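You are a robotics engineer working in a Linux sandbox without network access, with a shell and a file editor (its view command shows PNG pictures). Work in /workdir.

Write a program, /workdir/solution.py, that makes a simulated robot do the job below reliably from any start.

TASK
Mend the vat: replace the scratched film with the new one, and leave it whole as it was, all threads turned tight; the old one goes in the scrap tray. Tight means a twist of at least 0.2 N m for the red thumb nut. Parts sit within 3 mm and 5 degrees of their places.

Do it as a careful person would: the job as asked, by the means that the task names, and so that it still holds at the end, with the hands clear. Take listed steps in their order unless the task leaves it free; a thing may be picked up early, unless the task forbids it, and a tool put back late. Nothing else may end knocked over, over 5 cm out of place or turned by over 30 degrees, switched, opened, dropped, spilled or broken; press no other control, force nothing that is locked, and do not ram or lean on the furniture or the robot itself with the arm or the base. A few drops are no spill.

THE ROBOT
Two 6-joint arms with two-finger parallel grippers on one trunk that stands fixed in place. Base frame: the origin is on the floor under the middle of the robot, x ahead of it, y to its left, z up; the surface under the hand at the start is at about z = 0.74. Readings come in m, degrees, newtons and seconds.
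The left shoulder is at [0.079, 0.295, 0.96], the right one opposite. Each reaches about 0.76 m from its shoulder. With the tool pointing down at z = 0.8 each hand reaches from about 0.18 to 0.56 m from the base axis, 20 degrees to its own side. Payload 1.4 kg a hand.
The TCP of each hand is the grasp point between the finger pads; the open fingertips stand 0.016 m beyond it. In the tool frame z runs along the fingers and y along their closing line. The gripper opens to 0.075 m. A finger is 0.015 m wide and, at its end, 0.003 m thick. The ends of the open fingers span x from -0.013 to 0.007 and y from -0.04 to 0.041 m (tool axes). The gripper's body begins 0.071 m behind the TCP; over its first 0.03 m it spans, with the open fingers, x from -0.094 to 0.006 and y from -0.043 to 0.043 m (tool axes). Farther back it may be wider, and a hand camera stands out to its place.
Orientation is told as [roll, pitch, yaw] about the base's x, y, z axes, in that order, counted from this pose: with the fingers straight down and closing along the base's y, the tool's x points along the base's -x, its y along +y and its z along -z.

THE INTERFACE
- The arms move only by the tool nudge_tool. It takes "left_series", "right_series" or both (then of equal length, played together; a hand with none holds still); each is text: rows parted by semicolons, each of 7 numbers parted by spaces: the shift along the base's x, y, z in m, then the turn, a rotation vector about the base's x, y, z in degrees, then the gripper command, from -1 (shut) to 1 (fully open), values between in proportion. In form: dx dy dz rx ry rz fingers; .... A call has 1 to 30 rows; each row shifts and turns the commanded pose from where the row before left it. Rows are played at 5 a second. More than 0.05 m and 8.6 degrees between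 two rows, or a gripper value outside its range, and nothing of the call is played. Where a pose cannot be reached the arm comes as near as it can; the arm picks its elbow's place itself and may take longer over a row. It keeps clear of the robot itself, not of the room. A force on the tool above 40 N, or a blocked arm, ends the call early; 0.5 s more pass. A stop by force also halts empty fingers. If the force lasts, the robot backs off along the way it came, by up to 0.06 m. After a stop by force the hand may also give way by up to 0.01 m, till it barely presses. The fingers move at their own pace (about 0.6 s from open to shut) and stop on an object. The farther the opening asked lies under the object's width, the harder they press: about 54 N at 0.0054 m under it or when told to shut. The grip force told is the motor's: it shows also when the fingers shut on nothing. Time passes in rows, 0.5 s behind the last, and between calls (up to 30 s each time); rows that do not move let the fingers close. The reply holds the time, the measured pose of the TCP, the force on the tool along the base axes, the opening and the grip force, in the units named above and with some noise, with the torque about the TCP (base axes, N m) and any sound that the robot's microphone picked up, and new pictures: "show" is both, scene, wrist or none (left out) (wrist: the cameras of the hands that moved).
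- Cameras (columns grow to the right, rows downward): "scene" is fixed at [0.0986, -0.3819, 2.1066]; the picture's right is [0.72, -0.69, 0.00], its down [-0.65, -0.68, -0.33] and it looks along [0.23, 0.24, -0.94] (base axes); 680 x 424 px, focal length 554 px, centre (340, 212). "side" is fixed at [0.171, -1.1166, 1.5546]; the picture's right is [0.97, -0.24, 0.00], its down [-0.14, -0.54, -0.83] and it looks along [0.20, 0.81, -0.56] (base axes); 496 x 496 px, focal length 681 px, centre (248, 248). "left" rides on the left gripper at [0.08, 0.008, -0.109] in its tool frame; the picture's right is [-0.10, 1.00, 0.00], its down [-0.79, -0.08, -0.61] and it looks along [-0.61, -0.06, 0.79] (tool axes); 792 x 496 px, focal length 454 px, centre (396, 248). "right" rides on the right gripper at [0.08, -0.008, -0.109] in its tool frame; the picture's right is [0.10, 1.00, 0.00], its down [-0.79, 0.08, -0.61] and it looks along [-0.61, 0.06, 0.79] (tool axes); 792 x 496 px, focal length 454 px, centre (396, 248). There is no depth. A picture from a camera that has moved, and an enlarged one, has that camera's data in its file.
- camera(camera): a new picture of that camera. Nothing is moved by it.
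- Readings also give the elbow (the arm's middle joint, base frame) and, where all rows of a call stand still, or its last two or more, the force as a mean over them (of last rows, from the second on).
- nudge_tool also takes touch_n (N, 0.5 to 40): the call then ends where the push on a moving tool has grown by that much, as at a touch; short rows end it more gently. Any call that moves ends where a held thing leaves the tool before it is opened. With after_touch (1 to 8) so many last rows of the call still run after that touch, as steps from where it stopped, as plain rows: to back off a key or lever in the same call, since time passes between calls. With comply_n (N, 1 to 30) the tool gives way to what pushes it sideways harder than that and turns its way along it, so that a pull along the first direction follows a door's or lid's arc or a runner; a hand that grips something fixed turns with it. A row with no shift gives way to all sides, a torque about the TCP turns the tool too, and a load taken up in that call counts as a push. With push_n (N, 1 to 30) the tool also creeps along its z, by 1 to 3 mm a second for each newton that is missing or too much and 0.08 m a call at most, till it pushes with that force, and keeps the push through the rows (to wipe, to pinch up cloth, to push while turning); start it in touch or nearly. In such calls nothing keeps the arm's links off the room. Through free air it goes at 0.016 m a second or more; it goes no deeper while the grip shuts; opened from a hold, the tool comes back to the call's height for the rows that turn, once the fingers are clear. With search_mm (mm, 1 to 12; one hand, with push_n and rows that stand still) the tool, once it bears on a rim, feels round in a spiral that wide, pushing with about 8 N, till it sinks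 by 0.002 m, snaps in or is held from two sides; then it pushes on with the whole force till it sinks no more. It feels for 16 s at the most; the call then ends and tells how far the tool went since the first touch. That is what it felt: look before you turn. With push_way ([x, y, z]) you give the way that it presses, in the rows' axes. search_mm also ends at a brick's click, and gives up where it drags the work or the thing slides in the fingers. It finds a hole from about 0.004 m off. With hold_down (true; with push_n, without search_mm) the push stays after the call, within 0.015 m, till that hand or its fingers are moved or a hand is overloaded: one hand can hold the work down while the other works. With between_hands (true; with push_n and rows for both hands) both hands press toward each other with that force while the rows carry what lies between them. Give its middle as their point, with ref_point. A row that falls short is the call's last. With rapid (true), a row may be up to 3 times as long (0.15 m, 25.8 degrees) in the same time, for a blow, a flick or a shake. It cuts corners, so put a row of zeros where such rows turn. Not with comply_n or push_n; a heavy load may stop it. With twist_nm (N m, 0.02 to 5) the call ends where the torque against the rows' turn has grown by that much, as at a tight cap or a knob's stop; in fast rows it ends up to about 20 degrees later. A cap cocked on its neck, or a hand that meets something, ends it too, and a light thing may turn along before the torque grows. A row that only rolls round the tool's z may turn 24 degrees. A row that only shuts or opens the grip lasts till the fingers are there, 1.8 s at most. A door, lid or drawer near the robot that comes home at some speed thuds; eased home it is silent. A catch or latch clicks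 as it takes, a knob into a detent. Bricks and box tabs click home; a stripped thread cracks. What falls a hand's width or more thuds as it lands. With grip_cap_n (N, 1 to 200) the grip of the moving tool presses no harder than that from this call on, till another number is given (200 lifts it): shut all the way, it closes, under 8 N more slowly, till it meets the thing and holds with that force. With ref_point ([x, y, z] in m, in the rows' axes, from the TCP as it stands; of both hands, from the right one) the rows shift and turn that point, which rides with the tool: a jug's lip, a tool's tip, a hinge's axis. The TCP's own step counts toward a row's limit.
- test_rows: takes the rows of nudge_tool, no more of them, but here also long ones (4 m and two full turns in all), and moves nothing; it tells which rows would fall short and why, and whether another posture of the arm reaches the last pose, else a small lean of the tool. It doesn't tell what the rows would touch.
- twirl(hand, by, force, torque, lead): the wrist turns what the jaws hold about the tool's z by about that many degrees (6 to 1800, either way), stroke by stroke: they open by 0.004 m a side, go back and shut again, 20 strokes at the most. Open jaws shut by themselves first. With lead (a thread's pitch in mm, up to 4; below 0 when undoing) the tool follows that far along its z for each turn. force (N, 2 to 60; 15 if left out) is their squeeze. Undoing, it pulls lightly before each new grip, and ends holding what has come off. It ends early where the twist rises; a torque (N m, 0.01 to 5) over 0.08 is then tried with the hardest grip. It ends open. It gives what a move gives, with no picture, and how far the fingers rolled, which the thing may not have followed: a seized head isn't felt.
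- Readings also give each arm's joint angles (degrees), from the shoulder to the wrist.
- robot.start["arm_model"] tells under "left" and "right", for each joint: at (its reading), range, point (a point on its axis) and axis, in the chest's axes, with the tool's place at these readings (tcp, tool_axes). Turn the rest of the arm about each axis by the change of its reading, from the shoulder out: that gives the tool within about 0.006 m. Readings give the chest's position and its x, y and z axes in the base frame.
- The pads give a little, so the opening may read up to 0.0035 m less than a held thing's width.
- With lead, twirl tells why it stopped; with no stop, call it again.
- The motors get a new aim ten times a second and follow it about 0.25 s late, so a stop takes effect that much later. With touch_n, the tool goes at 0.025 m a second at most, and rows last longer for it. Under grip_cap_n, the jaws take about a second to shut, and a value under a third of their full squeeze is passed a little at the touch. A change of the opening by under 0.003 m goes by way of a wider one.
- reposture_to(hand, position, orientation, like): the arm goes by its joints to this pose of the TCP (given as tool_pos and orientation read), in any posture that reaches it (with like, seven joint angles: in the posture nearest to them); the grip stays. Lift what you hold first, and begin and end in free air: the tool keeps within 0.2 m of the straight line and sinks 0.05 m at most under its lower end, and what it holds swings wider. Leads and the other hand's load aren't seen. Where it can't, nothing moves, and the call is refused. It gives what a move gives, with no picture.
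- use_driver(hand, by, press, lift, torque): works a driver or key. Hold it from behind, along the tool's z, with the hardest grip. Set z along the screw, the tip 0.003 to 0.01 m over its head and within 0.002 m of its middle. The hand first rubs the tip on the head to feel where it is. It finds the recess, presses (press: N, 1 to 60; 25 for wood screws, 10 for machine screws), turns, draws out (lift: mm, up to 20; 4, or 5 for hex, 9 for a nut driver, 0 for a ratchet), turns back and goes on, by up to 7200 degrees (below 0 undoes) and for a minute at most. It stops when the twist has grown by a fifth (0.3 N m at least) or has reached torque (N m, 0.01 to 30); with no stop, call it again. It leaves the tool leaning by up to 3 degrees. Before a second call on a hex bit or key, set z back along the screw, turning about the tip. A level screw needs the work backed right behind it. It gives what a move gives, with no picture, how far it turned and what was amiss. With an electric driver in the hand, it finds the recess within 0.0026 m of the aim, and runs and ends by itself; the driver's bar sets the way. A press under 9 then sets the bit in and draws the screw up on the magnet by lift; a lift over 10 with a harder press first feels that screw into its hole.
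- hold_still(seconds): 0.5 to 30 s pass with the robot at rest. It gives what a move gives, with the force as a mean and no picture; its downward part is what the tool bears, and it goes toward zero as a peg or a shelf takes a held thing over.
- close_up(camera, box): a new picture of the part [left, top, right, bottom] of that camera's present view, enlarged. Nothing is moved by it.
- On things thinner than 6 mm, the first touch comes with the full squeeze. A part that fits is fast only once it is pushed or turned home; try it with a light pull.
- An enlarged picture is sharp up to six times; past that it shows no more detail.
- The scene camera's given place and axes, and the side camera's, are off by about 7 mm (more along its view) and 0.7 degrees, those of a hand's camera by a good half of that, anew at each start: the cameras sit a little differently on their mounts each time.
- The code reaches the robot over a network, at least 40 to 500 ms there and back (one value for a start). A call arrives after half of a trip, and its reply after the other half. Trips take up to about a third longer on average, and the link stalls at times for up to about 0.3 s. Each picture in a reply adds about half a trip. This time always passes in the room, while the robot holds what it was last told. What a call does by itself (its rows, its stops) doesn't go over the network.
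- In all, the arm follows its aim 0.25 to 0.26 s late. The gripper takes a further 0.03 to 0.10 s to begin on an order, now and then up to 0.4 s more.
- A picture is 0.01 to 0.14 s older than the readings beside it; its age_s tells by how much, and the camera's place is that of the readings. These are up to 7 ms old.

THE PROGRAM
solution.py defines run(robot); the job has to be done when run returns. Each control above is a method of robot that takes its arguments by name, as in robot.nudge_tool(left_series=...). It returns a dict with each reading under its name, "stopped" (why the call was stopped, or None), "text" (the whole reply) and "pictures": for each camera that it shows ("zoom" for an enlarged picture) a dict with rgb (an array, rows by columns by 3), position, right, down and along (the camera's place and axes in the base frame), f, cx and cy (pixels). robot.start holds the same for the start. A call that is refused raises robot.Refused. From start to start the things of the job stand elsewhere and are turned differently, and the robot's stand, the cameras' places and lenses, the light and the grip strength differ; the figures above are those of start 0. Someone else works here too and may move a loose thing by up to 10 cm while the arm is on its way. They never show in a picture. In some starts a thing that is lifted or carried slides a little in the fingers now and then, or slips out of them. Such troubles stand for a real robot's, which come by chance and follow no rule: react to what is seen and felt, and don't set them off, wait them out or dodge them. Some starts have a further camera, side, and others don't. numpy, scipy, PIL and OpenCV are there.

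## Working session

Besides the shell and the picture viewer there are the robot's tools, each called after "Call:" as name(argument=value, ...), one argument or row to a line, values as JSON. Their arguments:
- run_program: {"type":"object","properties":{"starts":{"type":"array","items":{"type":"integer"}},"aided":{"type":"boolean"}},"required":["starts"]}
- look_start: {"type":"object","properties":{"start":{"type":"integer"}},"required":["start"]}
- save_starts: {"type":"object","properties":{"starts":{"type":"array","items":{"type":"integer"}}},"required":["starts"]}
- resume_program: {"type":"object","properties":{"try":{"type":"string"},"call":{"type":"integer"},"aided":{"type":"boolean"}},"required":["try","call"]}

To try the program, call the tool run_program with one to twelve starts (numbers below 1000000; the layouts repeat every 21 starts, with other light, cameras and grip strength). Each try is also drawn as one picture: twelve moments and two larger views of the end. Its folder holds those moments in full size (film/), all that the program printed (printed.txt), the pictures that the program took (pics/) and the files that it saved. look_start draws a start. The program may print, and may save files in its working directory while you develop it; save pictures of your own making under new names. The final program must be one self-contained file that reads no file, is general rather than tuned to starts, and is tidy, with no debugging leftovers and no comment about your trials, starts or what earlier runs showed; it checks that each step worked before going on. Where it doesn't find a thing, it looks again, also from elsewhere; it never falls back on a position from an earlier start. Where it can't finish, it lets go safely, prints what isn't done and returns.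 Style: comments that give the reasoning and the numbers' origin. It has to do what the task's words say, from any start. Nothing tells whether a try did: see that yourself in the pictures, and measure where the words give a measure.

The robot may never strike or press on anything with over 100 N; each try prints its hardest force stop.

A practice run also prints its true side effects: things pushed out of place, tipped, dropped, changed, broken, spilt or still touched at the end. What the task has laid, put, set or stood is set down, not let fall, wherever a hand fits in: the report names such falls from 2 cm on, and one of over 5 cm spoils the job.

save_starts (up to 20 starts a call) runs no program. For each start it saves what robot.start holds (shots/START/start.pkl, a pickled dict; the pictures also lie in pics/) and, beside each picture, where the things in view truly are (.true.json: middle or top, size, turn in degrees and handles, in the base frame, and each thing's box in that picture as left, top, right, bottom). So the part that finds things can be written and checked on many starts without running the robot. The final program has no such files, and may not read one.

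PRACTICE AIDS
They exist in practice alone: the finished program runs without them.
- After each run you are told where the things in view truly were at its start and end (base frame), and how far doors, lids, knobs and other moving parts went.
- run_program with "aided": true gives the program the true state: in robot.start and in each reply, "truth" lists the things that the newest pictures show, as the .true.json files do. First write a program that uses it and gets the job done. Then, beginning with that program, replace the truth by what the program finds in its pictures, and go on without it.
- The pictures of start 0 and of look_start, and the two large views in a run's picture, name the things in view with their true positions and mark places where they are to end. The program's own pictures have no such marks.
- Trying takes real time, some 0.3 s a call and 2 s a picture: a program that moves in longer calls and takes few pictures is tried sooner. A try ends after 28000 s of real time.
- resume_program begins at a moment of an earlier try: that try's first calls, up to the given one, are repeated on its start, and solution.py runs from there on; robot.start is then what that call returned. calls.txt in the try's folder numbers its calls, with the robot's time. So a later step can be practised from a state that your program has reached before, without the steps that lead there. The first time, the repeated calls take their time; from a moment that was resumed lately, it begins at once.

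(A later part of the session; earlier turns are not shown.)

```bash
cd /workdir; cat src/c_*.py src/d_*.py
```

```text
# ----------------------------------------------------------------------------
# Vision. A scene is a list of (shape, pose) from the bottom up, which is the order
# in which things cover each other for a camera above them.
# ----------------------------------------------------------------------------

class Camera:
    """A pinhole camera whose pose has the picture's right, down and view as its axes."""

    def __init__(self, place, focal, centre, size):
        self.place, self.focal, self.centre, self.size = place, focal, np.asarray(centre, float), size

    def pixels(self, points):
        local = apply(inverse(self.place), points)
        return local[..., :2] / np.maximum(local[..., 2:], MM) * self.focal + self.centre

    def on_level(self, pixels, z):
        """Where the rays through these pixels meet the level z."""
        flat = (np.asarray(pixels, float) - self.centre) / self.focal
        rays = np.concatenate([flat, np.ones_like(flat[..., :1])], -1) @ self.place[:3, :3].T
        return self.place[:3, 3] + rays * (z - self.place[2, 3]) / rays[..., 2:]

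    def draw(self, scene, scale=1):
        """A picture of the scene in which a pixel holds 8 * (number in the scene) + look."""
        canvas = np.zeros((self.size[1] * scale, self.size[0] * scale), np.uint8)
        to_camera, near = inverse(self.place), 10 * MM
        for number, (shape, place) in enumerate(scene, 1):
            for corners, look in shape.seen_pieces(apply(inverse(place), self.place[:3, 3])):
                local = apply(to_camera @ place, corners)
                front, behind = local[local[:, 2] > near], local[local[:, 2] <= near]
                if not len(front):
                    continue
                cuts = [a + (b - a) * (near - a[2]) / (b[2] - a[2]) for a in front for b in behind]
                local = np.vstack([front, *cuts])
                outline = (local[:, :2] / local[:, 2:] * self.focal + self.centre + 0.5) * scale - 0.5
                hull = cv2.convexHull(np.round(outline * 8).astype(np.int32))
                cv2.fillConvexPoly(canvas, hull, 8 * number + look, shift=3)
        return canvas

    def from_above(self, middle, half, grain):
        """The camera turned to look straight down on a square round a point."""
        eye = self.place[:3, 3]
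        side = int(2 * half / grain) | 1
        centre = side // 2 + np.array([eye[0] - middle[0], middle[1] - eye[1]]) / grain
        return Camera(pose(np.diag([1.0, -1.0, -1.0]), eye), (eye[2] - middle[2]) / grain, centre, (side, side))


class Picture(Camera):
    """A picture, with how much each pixel resembles each look."""

    WOOD = np.array([5.07, 4.91, 4.58], np.float32)  # log(colour + 8) of the table in neutral light

    def __init__(self, data):
        height, width = data["rgb"].shape[:2]
        place = from_axes(data["right"], data["down"], data["along"], data["position"])
        super().__init__(place, float(data["f"]), (data["cx"] - 0.5, data["cy"] - 0.5), (width, height))
        self.colour = cv2.GaussianBlur(np.asarray(data["rgb"], np.float32), (0, 0), 0.7)
        logs = np.log(self.colour + 8)
        # The table serves as a grey card against the camera's brightness and colour cast.
        sparse = logs[::4, ::4].reshape(-1, 3)
        red, green, blue = sparse.T
        wood = (blue - red < -0.33) & (abs(red - green - 0.2) < 0.14) & (green > 4.35)
        if wood.mean() > 0.03:
            logs += self.WOOD - np.median(sparse[wood], 0)
        red, green, blue = np.moveaxis(logs, 2, 0)
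        is_blue = ramp(blue - red, 0.1, 0.5)
        is_red = ramp(red - green - 0.6 * abs(green - blue), 0.12, 0.42)  # by hue, which glare leaves as it is
        is_dark = ramp(self.WOOD[0] - red, 0.1, 0.9) * (1 - is_blue)
        is_steel = (ramp(blue - red, -0.42, -0.15) * ramp(blue - self.WOOD[2], -0.4, 0)
                    + ramp(blue - self.WOOD[2], -0.1, 0.7)) / 2 * (1 - is_blue)
        self.looks = np.dstack([is_dark, is_blue, is_red, is_steel])
        self.wood = ((abs(blue - red + 0.55) < 0.22) & (abs(red - green - 0.18) < 0.11)
                     & (red > self.WOOD[0] - 0.55))

    def covers(self, pixels, border=2):
        return ((pixels >= border) & (pixels <= np.subtract(self.size, 1 + border))).all(-1)


def sample(image, pixels, how=cv2.INTER_LINEAR):
    grid = pixels.astype(np.float32).reshape(len(pixels), -1, 2)
    values = cv2.remap(image, grid, None, how, borderMode=cv2.BORDER_REPLICATE)
    return values.reshape(pixels.shape[:-1] + image.shape[2:])


class Fit:
    """A pose found in a picture. Support is the share of the expected edges that are
    there; spread is the covariance of a step in the thing's own axes."""

    def __init__(self, place, support=0.0, count=0, spread=None):
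        self.place, self.support, self.count = place, support, count
        self.spread = np.eye(6) if spread is None else spread

    @property
    def merit(self):
        return self.support * self.count / (self.count + 30)


def moved(scene, group, place):
    """The scene with a group of its things moved as one, the first of them to a pose."""
    motion = place @ inverse(scene[group[0]][1])
    return [(shape, motion @ old if index in group else old) for index, (shape, old) in enumerate(scene)]


def expected_edges(picture, scene, group):
    """Edge points of the group that should show: places, pixels, normals, looks on both sides."""
    labels = picture.draw(scene, 2)
    found = []
    for index in group:
        shape, place = scene[index]
        edges = shape.seen_edges(apply(inverse(place), picture.place[:3, 3]))
        points = apply(place, edges[:, :3])
        pixels = picture.pixels(points)
        along = picture.pixels(apply(place, edges[:, :3] + 0.1 * MM * edges[:, 3:])) - pixels
        normals = along[:, ::-1] * (-1, 1) / (norm(along, axis=1, keepdims=True) + 1e-9)
        beside = pixels[:, None] + np.array([-2.2, -1.0, 1.0, 2.2])[:, None] * normals[:, None]
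        owners, looks = np.divmod(sample(labels, beside * 2 + 0.5, cv2.INTER_NEAREST), 8)
        # A border belongs to the upper of the two things that meet there.
        usable = ((owners[:, 1:3].max(1) == index + 1) & (looks != UNSURE).all(1) & picture.covers(pixels, 4)
                  & (looks[:, 0] == looks[:, 1]) & (looks[:, 2] == looks[:, 3]) & looks.any(1))
        found.append((points[usable], pixels[usable], normals[usable], looks[usable, 1:3]))
    above = labels // 8 > max(group) + 1
    return [np.concatenate(column) for column in zip(*found)] + [above.astype(np.uint8)]


def edge_candidates(picture, pixels, normals, looks, covered, reach):
    """Along each normal: the offsets of colour steps, and how well each suits the two looks."""
    offsets = np.arange(-reach - 2, reach + 2.1, 0.5)
    across = pixels[:, None] + offsets[:, None] * normals[:, None]
    band = across[:, :, None] + np.array([-1.5, 0, 1.5])[:, None] * (normals[:, ::-1] * (1, -1))[:, None, None]
    colour = sample(picture.colour, band).mean(2)
    change = colour[:, 2:] - colour[:, :-2]
    slope = norm(change, axis=2)
    before, here, after = slope[:, 2:-4], slope[:, 3:-3], slope[:, 4:-2]
    hidden = sample(covered, across * 2 + 0.5, cv2.INTER_NEAREST) > 0
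    peaks = (here > before) & (here >= after) & picture.covers(across[:, 4:-4]) & ~hidden[:, 8:] & ~hidden[:, :-8]
    exact = offsets[4:-4] + peaks * 0.25 * (before - after) / np.minimum(before - 2 * here + after, -1e-6)
    sharp = ramp(norm(change / (colour[:, 1:-1] + 25), axis=2)[:, 3:-3], 0.025, 0.11)
    wanted = np.eye(5)[looks[:, 1], 1:] - np.eye(5)[looks[:, 0], 1:]
    likeness = (sample(picture.looks, band).mean(2) * wanted[:, None]).sum(2)
    suits = ramp(likeness[:, 8:] - likeness[:, :-8], 0.05, 0.35)
    if reach <= 2:  # close by, any step counts by half at a crease, and at steel, which may mirror any colour
        suits = np.maximum(suits, 0.5 * ((looks[:, 0] == looks[:, 1]) | (looks == STEEL).any(1))[:, None])
    return exact, peaks * sharp * suits


def refine(picture, scene, group, slack, reaches=(12, 7, 4, 2, 2)):
    """Move a group of things till their edges lie on the picture's. Slack is the covariance
    of a step, in the first thing's axes, from where the scene has them."""
    place = prior = scene[group[0]][1]
    stiffness = np.linalg.inv(slack)
    for reach in reaches:
        points, pixels, normals, looks, covered = expected_edges(picture, moved(scene, group, place), group)
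        telling = looks[:, 0] != looks[:, 1]
        if telling.sum() < 8:
            return Fit(place)
        offsets, strength = edge_candidates(picture, pixels, normals, looks, covered, reach)
        own = apply(inverse(place), points)
        rows = np.arange(len(own))
        for width in np.maximum(reach * np.array([0.7, 0.6, 0.5, 0.4]), 0.8):
            in_camera = inverse(picture.place) @ place
            local = apply(in_camera, own)
            gone = ((picture.pixels(apply(place, own)) - pixels) * normals).sum(1)
            weights = strength * np.exp(-0.5 * ((offsets - gone[:, None]) / width) ** 2)
            best = weights.argmax(1)
            misses, weights = offsets[rows, best] - gone, weights[rows, best]
            pull = np.c_[normals, -(normals * local[:, :2]).sum(1) / local[:, 2]] * picture.focal / local[:, 2:]
            pull = pull @ in_camera[:3, :3]
            slopes = np.c_[pull, np.cross(own, pull)]
            weighted = slopes.T * weights / (2 * width) ** 2
            spread = np.linalg.inv(weighted @ slopes + stiffness)
            place = place @ stepped(spread @ (weighted @ misses + stiffness @ as_step(inverse(place) @ prior)))
    return Fit(place, weights[telling].mean(), telling.sum(), spread)


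def search(picture, scene, group, distance, turns, keep=3):
    """Likely poses of a group within some distance and turns of where the scene has it.
    The picture is redrawn as seen from above, where a shift on the table is a plain shift."""
    grain = 2 * MM
    place = scene[group[0]][1]
    things = [scene[index] for index in group]
    corners = np.vstack([apply(at, solid) for shape, at in things for solid, _ in shape.solids])
    middle = np.r_[place[:2, 3], corners[:, 2].mean()]
    size = norm(corners - middle, axis=1).max() + np.ptp(corners[:, 2])
    plan = picture.from_above(middle, size + distance, grain)
    grid = np.dstack(np.meshgrid(*map(np.arange, plan.size)))
    pixels = picture.pixels(plan.on_level(grid, middle[2]))
    covered = cv2.dilate(picture.draw(scene[max(group) + 1:]), np.ones((7, 7)))
    clear = (picture.covers(pixels) & (sample(covered, pixels, cv2.INTER_NEAREST) == 0)).astype(np.float32)
    looks = sample(picture.looks, pixels) * clear[..., None]
    around = cv2.GaussianBlur(looks, (0, 0), 6) / (cv2.GaussianBlur(clear, (0, 0), 6)[..., None] + 1e-3)
    contrast = (looks - around) * clear[..., None]
    stencil = picture.from_above(middle, size, grain)
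    found = []
    for angle in turns:
        turned = advanced(place, np.array([0, 0, 0, 0, 0, angle * DEG]))
        drawn = stencil.draw(moved(things, range(len(things)), turned)) % 8
        scores = cv2.matchTemplate(contrast, np.eye(8, dtype=np.float32)[drawn, 1:5], cv2.TM_CCORR)
        for _ in range(2):
            _, score, _, (column, row) = cv2.minMaxLoc(scores)
            cv2.circle(scores, (column, row), 6, float(scores.min()), -1)
            half = len(scores) // 2
            found.append((score, shift((column - half) * grain, (half - row) * grain) @ turned))
    return [candidate for _, candidate in sorted(found, key=lambda item: -item[0])[:keep]]


def scatter(across, up, tilt, yaw):
    """The usual size of a step, from mm and degrees."""
    return np.array([across * MM, across * MM, up * MM, tilt * DEG, tilt * DEG, yaw * DEG])


def slack_of(*sizes):
    return np.diag(scatter(*sizes) ** 2)


def find(picture, scene, group, slack, distance, turns=(0,), keep=3):
    fits = [refine(picture, moved(scene, group, place), group, slack)
            for place in search(picture, scene, group, distance, turns, keep)]
    return max(fits, key=lambda fit: fit.merit)


# ----------------------------------------------------------------------------
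# The arms. The readings come from the motors, and the real hand lies some degrees
# off them, so each arm has a model of its own errors, fitted to pictures.
# ----------------------------------------------------------------------------

class Trouble(Exception):
    """A step did not work out."""


class Lost(Trouble):
    """A thing is not where it was thought, and may lie any way up."""

    def __init__(self, name):
        super().__init__(f"the {name} is not where it should be")
        self.name = name


DOWN = pose(np.diag([-1.0, 1.0, -1.0]))  # the tool with its fingers straight down
JOINTS = [0, 1, 3, 4, 5, 6]              # the third of the seven told joints never moves
WRIST = shift(-0.0445, 0, -0.166)        # where the last two axes cross, in the tool frame
OPEN = 75 * MM
TRAVEL_HEIGHT = TABLE + 0.115            # the fingertips pass 25 mm over the whole vat

# A moving joint trails its aim by this much, held back by its friction.
FRICTION_LAG = np.array([0.18, 0.45, 0.4, 0.25, 0.25, 0.25]) * DEG
STIFFNESS = np.array([80, 80, 80, 10, 10, 10])  # N m a radian, from how the joints yield to a load

# Plans keep this far from the joints' ends, which leaves room for corrections by sight.
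SPARE = np.array([4, 4, 10, 3, 3, 4]) * DEG

# An arm's errors, their usual values and their scatter: six joint offsets, six sags per
# metre of lever, a step of the arm's foot, and a shift of the fingers on the wrist.
OFFSETS, SAGS, FOOT, FINGERS = slice(0, 6), slice(6, 12), slice(12, 18), slice(18, 21)
USUAL_ERRORS = np.r_[np.zeros(6), np.array([0, -1.1, 1.6, -8.8, -4, 0]) * DEG, np.zeros(9)]
ERROR_SCATTER = np.r_[np.array([0.01, 1, 1.5, 3, 3, 3, 0.01, 0.5, 1, 2, 3, 0.01]) * DEG,
                      scatter(20, 4, 0.5, 1.2), np.array([1, 0.5, 1]) * MM]


def tool_at(point, yaw, lean=0.0):
    """The tool with its fingertips at a point, leaning so that they point along the yaw."""
    return shift(*point) @ turn(z=yaw) @ turn(y=-lean) @ DOWN @ shift(z=-TIP)


class Linkage:
    """The geometry of one arm."""

    def __init__(self, start, side):
        model = start["arm_model"][side]
        chest = from_axes(*start["chest axes"], start["chest position"])
        self.rest = np.array(model["at"])[JOINTS] * DEG
        self.limits = np.array(model["range"])[JOINTS].T * DEG + np.array([[3], [-3]]) * DEG
        self.limits[0, 2] = 25 * DEG  # a straighter elbow makes small moves coarse
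        self.points = apply(chest, np.array(model["point"])[JOINTS])
        self.axes = np.array(model["axis"])[JOINTS] @ chest[:3, :3].T
        self.axes /= norm(self.axes, axis=1, keepdims=True)
        self.tool = chest @ from_axes(*model["tool_axes"], model["tcp"])
        self.foot = self.points[0]
        self.errors, self.measured = USUAL_ERRORS.copy(), False

    def as_read(self, angles):
        """The tool's pose as the robot reckons it, and its change with each joint."""
        turned, moved_by = np.eye(3), np.zeros(3)
        axes, points = np.empty((6, 3)), np.empty((6, 3))
        for joint, (axis, point) in enumerate(zip(self.axes, self.points)):
            axes[joint], points[joint] = turned @ axis, turned @ point + moved_by
            turned = turned @ cv2.Rodrigues(axis * (angles[joint] - self.rest[joint]))[0]
            moved_by = points[joint] - turned @ point
        tool = pose(turned, moved_by) @ self.tool
        return tool, np.vstack([np.cross(axes, tool[:3, 3] - points).T, axes.T])

    def levers(self, angles, point):
        """The lever on each joint of a weight at a point of the tool."""
        tool, rates = self.as_read(angles)
        x, y, _ = tool[:3, :3] @ point
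        return rates[2] + rates[3] * y - rates[4] * x

    def actual(self, angles, errors=None):
        """The tool's true pose at these readings, and its change with each joint."""
        errors = self.errors if errors is None else errors
        levers = self.levers(angles, (-0.0445, 0, -0.13))  # the gripper's middle, on the roll axis
        tool, rates = self.as_read(angles + errors[OFFSETS] + errors[SAGS] * levers)
        return stepped(errors[FOOT]) @ tool @ shift(*errors[FINGERS]), rates

    def fit_errors(self, views, place, slack):
        """Fit the errors to views (joint angles, pose in the tool frame) of a thing that stands
        within some slack of a pose. Gives the mean misfit, in units of a view's usual scatter."""
        count = len(USUAL_ERRORS)

        def misfits(values):
            errors, truly = USUAL_ERRORS + values[:count] * ERROR_SCATTER, place @ stepped(values[count:] * slack)
            misses = [difference(self.actual(angles, errors)[0] @ seen, truly) for angles, seen in views]
            return np.r_[values, (misses / scatter(0.6, 0.25, 0.1, 0.15)).ravel()]

        values = np.zeros(count + 6)
        for _ in range(4):
            here = misfits(values)
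            slopes = np.array([misfits(values + step) - here for step in 0.2 * np.eye(len(values))]).T / 0.2
            values -= np.linalg.lstsq(slopes, here, rcond=None)[0]
        self.errors, self.measured = USUAL_ERRORS + values[:count] * ERROR_SCATTER, True
        return norm(misfits(values)) / np.sqrt(6 * len(views))

    def solve(self, goal, angles, model=None):
        """The joint angles that bring the tool to a pose, or None."""
        scale = np.repeat([1, 0.2], 3)
        for _ in range(25):
            tool, rates = (model or self.actual)(angles)
            miss, rates = difference(goal, tool) * scale, rates * scale[:, None]
            if norm(miss) < 0.02 * MM:
                return angles
            step = np.linalg.solve(rates.T @ rates + 1e-5 * np.eye(6), rates.T @ miss)
            angles = angles + step * min(1, 0.4 / abs(step).max())
            if model is None:
                angles = np.clip(angles, *self.limits)
        return None

    def postures(self, path, angles, spare=0.0):
        """The joint angles along a path, or None where they come within spare of a limit."""
        found = []
        for goal in path:
            angles = self.solve(goal, angles)
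            if angles is None or (angles - spare < self.limits[0]).any() or (angles + spare > self.limits[1]).any():
                return None
            found.append(angles)
        return found

    def reaches(self, *path):
        return self.postures(path, self.rest, SPARE) is not None

    def bearing(self, place):
        return np.arctan2(place[1, 3] - self.foot[1], place[0, 3] - self.foot[0]) / DEG

    def distance(self, place):
        return norm(place[:2, 3] - self.foot[:2])


class Arm(Linkage):
    """One arm, moved by true poses of its tool."""

    def __init__(self, robot, side):
        super().__init__(robot.start, side)
        self.robot, self.side = robot, side
        self.outward = 1 if side == "left" else -1
        self.angles = self.rest
        self.note(robot.start)
        self.grip = OPEN     # the opening asked for
        self.held = None     # the name of the thing that is being carried
        self.load = shift()  # its pose in the tool frame
        self.burden = 0.0    # how much of its weight the arm bears
        self.start_afresh()
        picture = Picture(robot.start["pictures"][side])
        self.mount, self.mount_merit = inverse(self.tool) @ picture.place, 0.0
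        self.told_mount = self.mount
        self.measure_mount(picture)

    def start_afresh(self):
        """Go on from where the arm stands, as the robot does after a stop."""
        self.aim = self.as_read(self.angles)[0]  # the robot's commanded pose, which the rows shift
        self.wanted = np.clip(self.angles, self.limits[0] + DEG, self.limits[1] - DEG)  # the last row's posture
        self.trim = np.zeros(6)                  # what the joints have shown to need on top of that

    def measure_mount(self, picture):
        """Find the camera's pose on the hand from where it sees the open fingers. They hardly
        show against something dark, so the clearest of all pictures counts."""
        picture.place = self.told_mount
        fit = refine(picture, [(hand_shape(self.opening), shift())], [0], slack_of(6, 6, 0.4, 0.4),
                     (40, 25, 15, 8, 4, 2, 2))
        if fit.merit > self.mount_merit:
            self.mount, self.mount_merit = inverse(fit.place) @ self.told_mount, fit.merit
            log('mount', self.side, round(fit.merit, 2), as_step(inverse(fit.place)) * U6)
        picture.place = self.place @ self.mount

    def note(self, reply):
        side = self.side
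        axes = Rotation.from_euler("xyz", reply[side + "_orientation"], degrees=True).as_matrix()
        told = np.array(reply[side + "_joint angles"])[JOINTS] * DEG
        # The pose is told more finely than the joint angles are.
        finer = self.solve(pose(axes, reply[side + "_tool_pos"]) @ DOWN, told, self.as_read)
        self.angles = told if finer is None else finer
        self.opening = reply[side + "_opening"]
        self.twist = reply[side + "_ft_torque"][2]
        return reply

    @property
    def place(self):
        return self.actual(self.angles)[0]

    @property
    def goal(self):
        return self.actual(self.wanted)[0]

    def look(self):
        self.note(self.robot.hold_still(seconds=0.5))
        picture = Picture(self.robot.camera(camera=self.side)["pictures"][self.side])
        picture.place = self.place @ self.mount
        return picture

    def rows(self, aims, grips):
        steps = [difference(*pair) for pair in zip(aims, [self.aim, *aims])]
        fingers = [1 if grip >= OPEN else grip / 0.038 - 1 for grip in grips]  # 38 mm to a unit
        return [" ".join(f"{value:.6f}" for value in (*step[:3], *step[3:] / DEG, finger))
                for step, finger in zip(steps, fingers)]

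    def send(self, postures, grips=None, **options):
        """Play joint postures, one to a row. Tells whether they ran without a stop on twist."""
        aims, openings = [self.aim], []
        longest = np.array([0.049, 8.5]) * (3 if options.get("rapid") else 1)
        for posture, self.grip in zip(postures, grips or [self.grip] * len(postures)):
            bearing = self.burden * self.levers(posture, self.load[:3, 3]) / STIFFNESS
            part = line(aims[-1], self.as_read(posture + self.trim + bearing)[0], *longest)
            aims, openings = aims + part, openings + [self.grip] * len(part)
        rows, self.aim = self.rows(aims[1:], openings), aims[-1]
        for first in range(0, len(rows), 30):
            series = {self.side + "_series": ";".join(rows[first:first + 30])}
            reply = self.note(self.robot.nudge_tool(**series, **options))
            why = reply["stopped"] or next((key for key in reply if "out of reach" in key), None)
            if why:
                self.start_afresh()
                if not reply["stopped"]:
                    self.anchor()
                if "torque grew" not in why:
                    raise Trouble(why)
                return False
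        return True

    def anchor(self):
        """Give the commanded pose outright, since over many rows it drifts from their sum."""
        orientation = Rotation.from_matrix((self.aim @ DOWN)[:3, :3]).as_euler("xyz", degrees=True)
        with contextlib.suppress(self.robot.Refused):
            self.note(self.robot.reposture_to(
                hand=self.side, position=self.aim[:3, 3].tolist(), orientation=orientation.tolist(),
                like=np.insert(self.angles / DEG, 2, 0).tolist()))

    def follow(self, path, grips=None, **options):
        """Go along poses, one to a row, each joint led by as much as it will trail."""
        postures = self.postures(path, self.wanted, -1e-6)
        if postures is None:
            raise Trouble(f"the {self.side} arm cannot reach {path[-1][:3, 3].round(3)}")
        motion = np.diff([self.wanted, *postures], axis=0)
        led = list(postures + FRICTION_LAG * np.clip(motion / (0.1 * DEG), -1, 1))
        self.wanted = postures[-1]
        return self.send(led + [led[-1], self.wanted], grips and grips + grips[-1:] * 2, **options)

    def move(self, *goals, stride=0.03):
        self.follow(lines(self.goal, goals, stride))

    def route(self, goal, swing):
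        """The way to a pose: up, across by the joints, and down. The arm swings round where it is
        drawn in furthest, since something tall may stand further out."""
        ends = [raised(place, TRAVEL_HEIGHT) for place in (self.goal, goal)]
        first, last = self.solve(ends[0], self.wanted), self.solve(ends[1], self.rest)
        if first is None or last is None:
            raise Trouble(f"the {self.side} arm has no way to {goal[:3, 3].round(3)}")
        inner, outer = (first, last) if self.distance(ends[0] @ WRIST) < self.distance(goal @ WRIST) else (last, first)
        corner = np.r_[outer[0], inner[1:]]
        postures = [first]
        for start, end in ((first, corner), (corner, last)):
            postures += list(np.linspace(start, end, int(abs(end - start).max() / (swing * DEG)) + 2)[1:])
        return [raised(self.actual(angles)[0], TRAVEL_HEIGHT) for angles in postures] + [goal]

    def travel(self, goal, opening):
        """Take the empty hand to a pose. Its opening changes only once it is clear of things."""
        up, *onward = self.route(goal, 6)
        rise, rest = line(self.goal, up, 0.02), lines(up, onward, 0.045, 8)
        self.follow(rise + rest, [self.grip] * len(rise) + [opening] * len(rest))

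    def withdraw(self):
        """Go aside, out of the scene camera's view of the work and of the other arm's way."""
        aside = tool_at((0.26, 0.5 * self.outward, 0.955), 45 * self.outward)
        if apart(self.goal, aside) > 0.05:
            self.travel(aside, OPEN)
            self.anchor()

    def can_follow(self, path):
        """Whether the arm gets along a path without meeting the robot itself."""
        postures = self.postures(path, self.wanted)
        if postures is None:
            return False
        rows = self.rows([self.as_read(angles)[0] for angles in postures], [self.grip] * len(path))
        reply = self.robot.test_rows(**{self.side + "_series": ";".join(rows)})
        return self.side + " hand would fall short" not in reply

    def settle(self, goal, within):
        """Move in free air, then lean on the joints till the readings agree with the goal.
        They stick and slip by up to a millimetre, so this takes a few tries."""
        self.move(goal, stride=6 * MM)
        urge = np.zeros(6)
        for attempt in range(10):
            miss = difference(goal, self.place) * (1, 1, 0.6, 0.03, 0.03, 0.1)
            if norm(miss) < within * (1 + attempt / 8) or norm(miss) > 0.008:
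                break
            # What goes beyond the friction is the load's pull, and stays for later moves.
            urge = urge + self.wanted - self.angles
            lasting = urge - np.clip(urge, -FRICTION_LAG, FRICTION_LAG)
            self.trim, urge = np.clip(self.trim + lasting, -1.5 * DEG, 1.5 * DEG), urge - lasting
            self.send([self.wanted + urge])
        log('   settle', attempt, difference(self.place, goal) * U6, 'trim', self.trim / DEG)
        if norm(miss) > 3 * MM:
            raise Trouble(f"something is in the way of the {self.side} hand")

    def set_grip(self, opening, **options):
        self.grip = opening
        self.send([self.wanted] * 3, **options)


def withdraw(first, second):
    """Take both arms aside. The first may have to wait for the second."""
    with contextlib.suppress(Trouble):
        first.withdraw()
    second.withdraw()
    first.withdraw()
```

```bash
cd /workdir; cat src/e_*.py
```

```text
# ----------------------------------------------------------------------------
# The bench: where the things are, where there is room, and how a thing can be moved.
# ----------------------------------------------------------------------------

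CELL = 4 * MM
GRID = np.stack(np.meshgrid(np.arange(0.05, 0.95, CELL), np.arange(-0.65, 0.65, CELL), TABLE), -1)[:, :, 0]
CLEARANCE = 14 * MM  # a carried thing passes this far over the others; the arm sags by a few mm
PLAY = 14 * MM       # open fingers are this much wider than what they take
ROBOT_EDGE = (0.2, 0.42)  # x and |y| of the plate that bears the arms, plus 20 mm; it hangs low over the table
LEANS = (-32, 38)         # beyond these the gripper's body or its camera meets the table

# A nut is taken by its head alone, so that the fingers clear the tab as they turn.
# The lean gives some 45 mm more reach.
NUT_LEAN = 12
NUT_GRIP = tool_at((0, 0, NUT_COLLAR), 0, NUT_LEAN)


def tab_grip(arm):
    """How an arm holds the vat still: by the wall's tab, leaning well away from the other hand."""
    return turn(z=90 - 90 * arm.outward) @ tool_at((-107 * MM, 0, WALL - 9.5 * MM), 0, 35)


def bar_grips(name):
    """The ways to pinch a frame's bar, each with its drawback. The middle of a long bar is nearest
    to the frame's weight; a short bar is taken beside the stud, leaning away from it."""
    shape = SHAPES[name]
    depth = 15 * MM if name == "wall" else 6.5 * MM
    for side, flip in itertools.product((1, -1), (1, -1)):
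        for lean in (0, 15, 30):
            z = shape.height - depth + 4 * MM * np.sin(lean * DEG)
            yield lean / 20, tool_at((0, side * (HALF_WIDTH - shape.width / 2), z), 90 - 90 * flip, lean)
        for lean, beside in ((25, 30 * MM), (37, 35 * MM)):
            z = shape.height - depth + 4 * MM * np.sin(lean * DEG)
            yield 3 + lean / 20, tool_at((side * (HALF_LENGTH - shape.width / 2), -flip * beside, z), 90 * flip, lean)


def lowest(name, place):
    return apply(place, SHAPES[name].edges[:, :3])[:, 2].min()


def righting_lean(load):
    """The lean of the hand at which a held nut is most nearly upright."""
    return min(range(*LEANS), key=lambda lean: tilt_of(tool_at((0, 0, 0), 0, lean) @ load))


def nut_grips(arm, place, leans):
    """The ways to pinch a loose nut across its head, the best first. The leans are for an upright nut;
    one that has toppled is taken at one end of the hand's range, to be set down at the other."""
    head = apply(place, (0, 0, (NUT_COLLAR + NUT_HEIGHT) / 2))
    if tilt_of(place) < 20:
        return [inverse(place) @ tool_at((*head[:2], place[2, 3] + NUT_COLLAR), arm.bearing(place) + swing, lean)
                for lean in leans for swing in sorted(range(-105, 106, 15), key=abs)]
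    head[2] = max(head[2], lowest(NUTS[0], place) + 8 * MM)
    along = np.arctan2(place[1, 2], place[0, 2]) / DEG
    yaws = (along, along + 180) if tilt_of(place) < 160 else arm.bearing(place) + np.array([0, 45, -45, 90, -90])
    grips = [inverse(place) @ tool_at(head, yaw, lean) @ shift(z=2 * MM) for lean in (*LEANS[::-1], 25, -20) for yaw in yaws]
    return [grip for grip in grips
            if tilt_of(tool_at((0, 0, 0), 0, righting_lean(inverse(grip))) @ inverse(grip)) < max(20, tilt_of(place) - 50)]


def backed_off(tool, distance):
    """A tool pose moved up as steeply as its open fingers allow."""
    up = np.array([0, 0, 1]) - tool[2, 1] * tool[:3, 1]
    return shift(*(distance * up / norm(up))) @ tool


def turns_of(name, most, step=10):
    """The turns worth trying for a thing: a nut is the same all round."""
    return [0] if name in NUTS else list(range(-most, most + 1, step))


def cells(points):
    return (np.asarray(points)[..., :2] - GRID[0, 0, :2]) / CELL


def footprint(name):
    """Points that cover a thing's outline and inside, in its own frame."""
    x, y = np.meshgrid(*(np.linspace(-half, half, int(half / (7 * MM)) * 2 + 1) for half in SHAPES[name].half))
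    solid = (abs(x) < HALF_LENGTH + 5 * MM) | (abs(y) < TAB_HALF + 3 * MM)
    return np.c_[x[solid], y[solid], np.zeros(solid.sum())]


def drawn_out(name, place):
    """A thing's pose moved ahead till it is clear of the robot's plate."""
    points = apply(place, footprint(name))
    return shift(ROBOT_EDGE[0] - points[abs(points[:, 1]) < ROBOT_EDGE[1], 0].min(initial=ROBOT_EDGE[0])) @ place


class Bench:
    """What is known of the things on the table."""

    def __init__(self, arms):
        self.arms = arms
        self.places = {}
        self.stack = ["base", "old film", "ring", "wall", *NUTS]  # what is on the studs
        self.table = self.clutter = None                          # masks on the GRID
        self.obstacles = None                                     # points all through the clutter
        self.reserved = None                                      # a pose kept free for the wall

    def company(self, name):
        """The things that move as one with this."""
        return self.stack if name in self.stack else [name]

    def note(self, name, place):
        if name in self.stack:
            self.places.update({part: place @ inverse(SEATS[name]) @ SEATS[part] for part in self.stack})
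        else:
            self.places[name] = place

    @contextlib.contextmanager
    def supposing(self, name, place):
        before, self.places = self.places, dict(self.places)
        self.note(name, place)
        try:
            yield
        finally:
            self.places = before

    @contextlib.contextmanager
    def apart_from_stack(self, *names):
        before, self.stack = self.stack, [part for part in self.stack if part not in names]
        try:
            yield
        finally:
            self.stack = before

    def seat(self, name):
        return self.places["base"] @ SEATS[name]

    def take_off(self, name):
        self.stack = [part for part in self.stack if part != name]

    def put_on(self, name):
        self.stack = [*self.stack, name]
        self.places[name] = self.seat(name)

    @property
    def stack_height(self):
        return sum(SHAPES[part].height for part in self.stack if part not in NUTS)

    def is_next_on_stack(self, name):
        """Whether a part that counts as loose lies on its seat, as it may after a fall."""
        return (name in SEATS and name not in self.stack and abs(SEATS[name][2, 3] - self.stack_height) < MM
                and norm((self.places[name] - self.seat(name))[:3, 3]) < 6 * MM and tilt_of(self.places[name]) < 2)

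    def things(self, without=()):
        """Names, shapes and poses from the bottom up, with the bare ends of the studs."""
        found = [(0 if name == "tray" else place[2, 3], name, SHAPES[name], place)
                 for name, place in self.places.items() if name not in without]
        if "base" in self.places and "base" not in without:
            base, covered = self.places["base"], self.stack_height
            found.append((base[2, 3] + covered - 8 * MM, "studs", studs_shape(covered), base))
        return [thing[1:] for thing in sorted(found, key=lambda thing: thing[0])]

    def scene(self, name, place):
        """All things and both hands as a scene with one thing at a pose, and its company as the group."""
        with self.supposing(name, place):
            things = self.things()
        hands = [(hand_shape(arm.opening), arm.place) for arm in self.arms]
        names = [thing[0] for thing in things]
        return [thing[1:] for thing in things] + hands, [names.index(part) for part in self.company(name)]

    def points(self, without=()):
        return np.vstack([apply(place, shape.edges[:, :3]) for _, shape, place in self.things(without)])

    def cover(self, mask, shape, places, value):
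        outline = np.vstack([cells(apply(place, shape.edges[:, :3])) for place in places])
        cv2.fillConvexPoly(mask, cv2.convexHull(np.round(outline).astype(np.int32)), value)

    def chart(self, pictures):
        """Map the table top and the clutter on it from scene pictures with the arms at different places."""
        wood, known, marked, red, pale = (np.zeros(GRID.shape[:2], np.uint8) for _ in range(5))
        for picture in pictures:
            pixels = picture.pixels(GRID)
            looks = sample(picture.looks, pixels)
            wood |= (sample(picture.wood.astype(np.uint8), pixels) > 0) & picture.covers(pixels)
            known |= sample(picture.draw([thing[1:] for thing in self.things()]), pixels) > 0
            marked |= looks[..., :3].max(2) > 0.6
            red |= looks[..., 2] > 0.9
            pale |= looks[..., 3] > 0.15
        for _, shape, place in self.things():
            self.cover(known, shape, [place], 1)
        _, patches, sizes, _ = cv2.connectedComponentsWithStats(
            cv2.morphologyEx(cv2.dilate(red, np.ones((5, 5))) | wood | known, cv2.MORPH_OPEN, np.ones((11, 11))))
        largest = cv2.findNonZero((patches == 1 + sizes[1:, cv2.CC_STAT_AREA].argmax()).astype(np.uint8))
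        self.table = cv2.fillConvexPoly(np.zeros_like(wood), cv2.convexHull(largest), 1)
        strange = cv2.erode(self.table & ~known, np.ones((7, 7))) & ~wood & (GRID[..., 0] > ROBOT_EDGE[0])
        self.table[(abs(GRID[..., :2]) < ROBOT_EDGE).all(2)] = 0
        count, patches = cv2.connectedComponents(cv2.morphologyEx(strange, cv2.MORPH_OPEN, np.ones((4, 4))))
        # A patch with nothing dark or coloured in it is only glare. The largest pale one is the leaflet on its stand.
        real = [patches == number for number in range(1, count) if marked[patches == number].mean() > 0.02]
        paper = max([0.008 / CELL ** 2] + [pale[patch].sum() for patch in real])
        heights = np.zeros(patches.shape)
        for patch in real:
            heights[patch] = 0.27 if pale[patch].sum() == paper else 0.08
            log('patch', round(patch.sum() * CELL ** 2, 3), heights[patch].max())
        self.clutter = (heights > 0).astype(np.uint8)
        feet, tops = GRID[::3, ::3][heights[::3, ::3] > 0], heights[::3, ::3][heights[::3, ::3] > 0]
        self.obstacles = np.vstack([feet + np.outer(tops, (0, 0, share)) for share in np.linspace(0.2, 1, 5)])

    def room(self, name, places):
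        """How far a thing at each of these poses would be from all others and from the table's edge."""
        free = self.table & ~self.clutter
        for other, shape, place in self.things(self.company(name)):
            self.cover(free, shape, [place, drawn_out(other, place)] if other == "new film" else [place], 0)
        if name in NUTS and self.reserved is not None:
            self.cover(free, SHAPES["wall"], [self.reserved], 0)
        distance = cv2.distanceTransform(free, cv2.DIST_L2, 5) * CELL
        own = footprint(name)
        return np.array([sample(distance, cells(apply(place, own))).min() for place in places])

    def lies_apart(self, name, room):
        """Whether a thing lies flat on the table with this much room round it."""
        place = self.places[name]
        return (name not in self.stack and tilt_of(place) < 1 and place[2, 3] < TABLE + 2 * MM
                and self.room(name, [place])[0] > room)

    def free_spots(self, name, yaws, drawback):
        """Poses on the bare table for a thing, the best first; elbow room counts in their favour."""
        spots = [lying(x, y, yaw) for x in np.arange(0.24, 0.66, 0.015) for y in np.arange(-0.48, 0.52, 0.015)
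                 for yaw in yaws]
        ranked = [(drawback(spot) + 4 * max(0, 0.045 - room), spot)
                  for spot, room in zip(spots, self.room(name, spots)) if room > 0.014]
        return [spot for _, spot in sorted(ranked, key=lambda item: item[0])]

    def way(self, name, start, target):
        """The poses by which a thing rises from a start, and those by which it then gets over
        a target. It is carried no higher than needed, so that it would not fall far."""
        points = self.points(self.company(name))
        out = drawn_out(name, start)
        places, heights = [drawn_out(name, place) for place in (out, *line(out, target, 0.03, 15))], []
        for place in places:
            under = (abs(apply(inverse(levelled(place)), points)[:, :2]) < SHAPES[name].half + 0.025).all(1)
            below = place[2, 3] - lowest(name, place) + (SEATS[name][2, 3] if name in self.stack else 0)
            heights.append(points[under, 2].max(initial=TABLE) + below + CLEARANCE)
        up, *across = (shift(z=max(heights[max(0, i - 1):i + 2]) - place[2, 3]) @ place for i, place in enumerate(places))
        return [shift(z=8 * MM) @ start, shift(z=8 * MM) @ out, raised(up, start[2, 3] + 8 * MM)], across

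    def crosses_clutter(self, name, places):
        return any(sample(self.clutter, cells(apply(place, footprint(name)))).any() for place in places)

    def allows(self, arm, path, opening, points):
        """Whether an arm reaches these tool poses, clear of the things, the clutter and the table."""
        outline = np.array([(x, y, z) for x, z in ((-0.094, -0.06), (0.1, -0.092)) for y in (-0.04, 0.04)])
        points = np.vstack([points, self.obstacles])
        for place in path:
            if apply(place, outline)[:, 2].min() < TABLE + 8 * MM or hand_touches(apply(inverse(place), points), opening):
                return False
        return arm.reaches(raised(path[0], TRAVEL_HEIGHT), *path, raised(path[-1], TRAVEL_HEIGHT))

    def plan(self, name, targets, arms=None):
        """The best arm, grip and target for taking a frame to one of these poses, or None."""
        start, options = self.places[name], []
        for number, target in enumerate(targets):
            for arm, (drawback, grip) in itertools.product(arms or self.arms, bar_grips(name)):
                ends = [start @ grip, target @ grip]
                stretch = max(arm.distance(end @ WRIST) for end in ends)
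                roll = max(abs(wrapped(yaw_of(end @ DOWN) - arm.bearing(end @ WRIST))) for end in ends)
                if stretch < 0.58 and roll < 125:
                    options.append((drawback + 3 * stretch + roll / 200 + number / 10, arm, grip, number))
        points, ways = self.points(self.company(name)), {}
        for _, arm, grip, number in sorted(options, key=lambda option: option[0]):
            target = targets[number]
            if number not in ways:
                rise, across = self.way(name, start, target)
                barred = self.crosses_clutter(name, across[1:])
                ways[number] = [] if barred else [start, rise[-1], *across[::-3][::-1], target]
            path = [place @ grip for place in ways[number]]
            if (path and self.allows(arm, path, SHAPES[name].width + PLAY, points)
                    and arm.can_follow(arm.route(shift(-6 * MM) @ path[0], 40) + path)):
                return arm, grip, target
        return None

    def tray_spots(self):
        """Poses for the old film in the tray, which is 30 mm larger each way."""
        tray = levelled(self.places["tray"], TABLE + TRAY_FLOOR)
        return [tray, tray @ turn(z=180)]
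```

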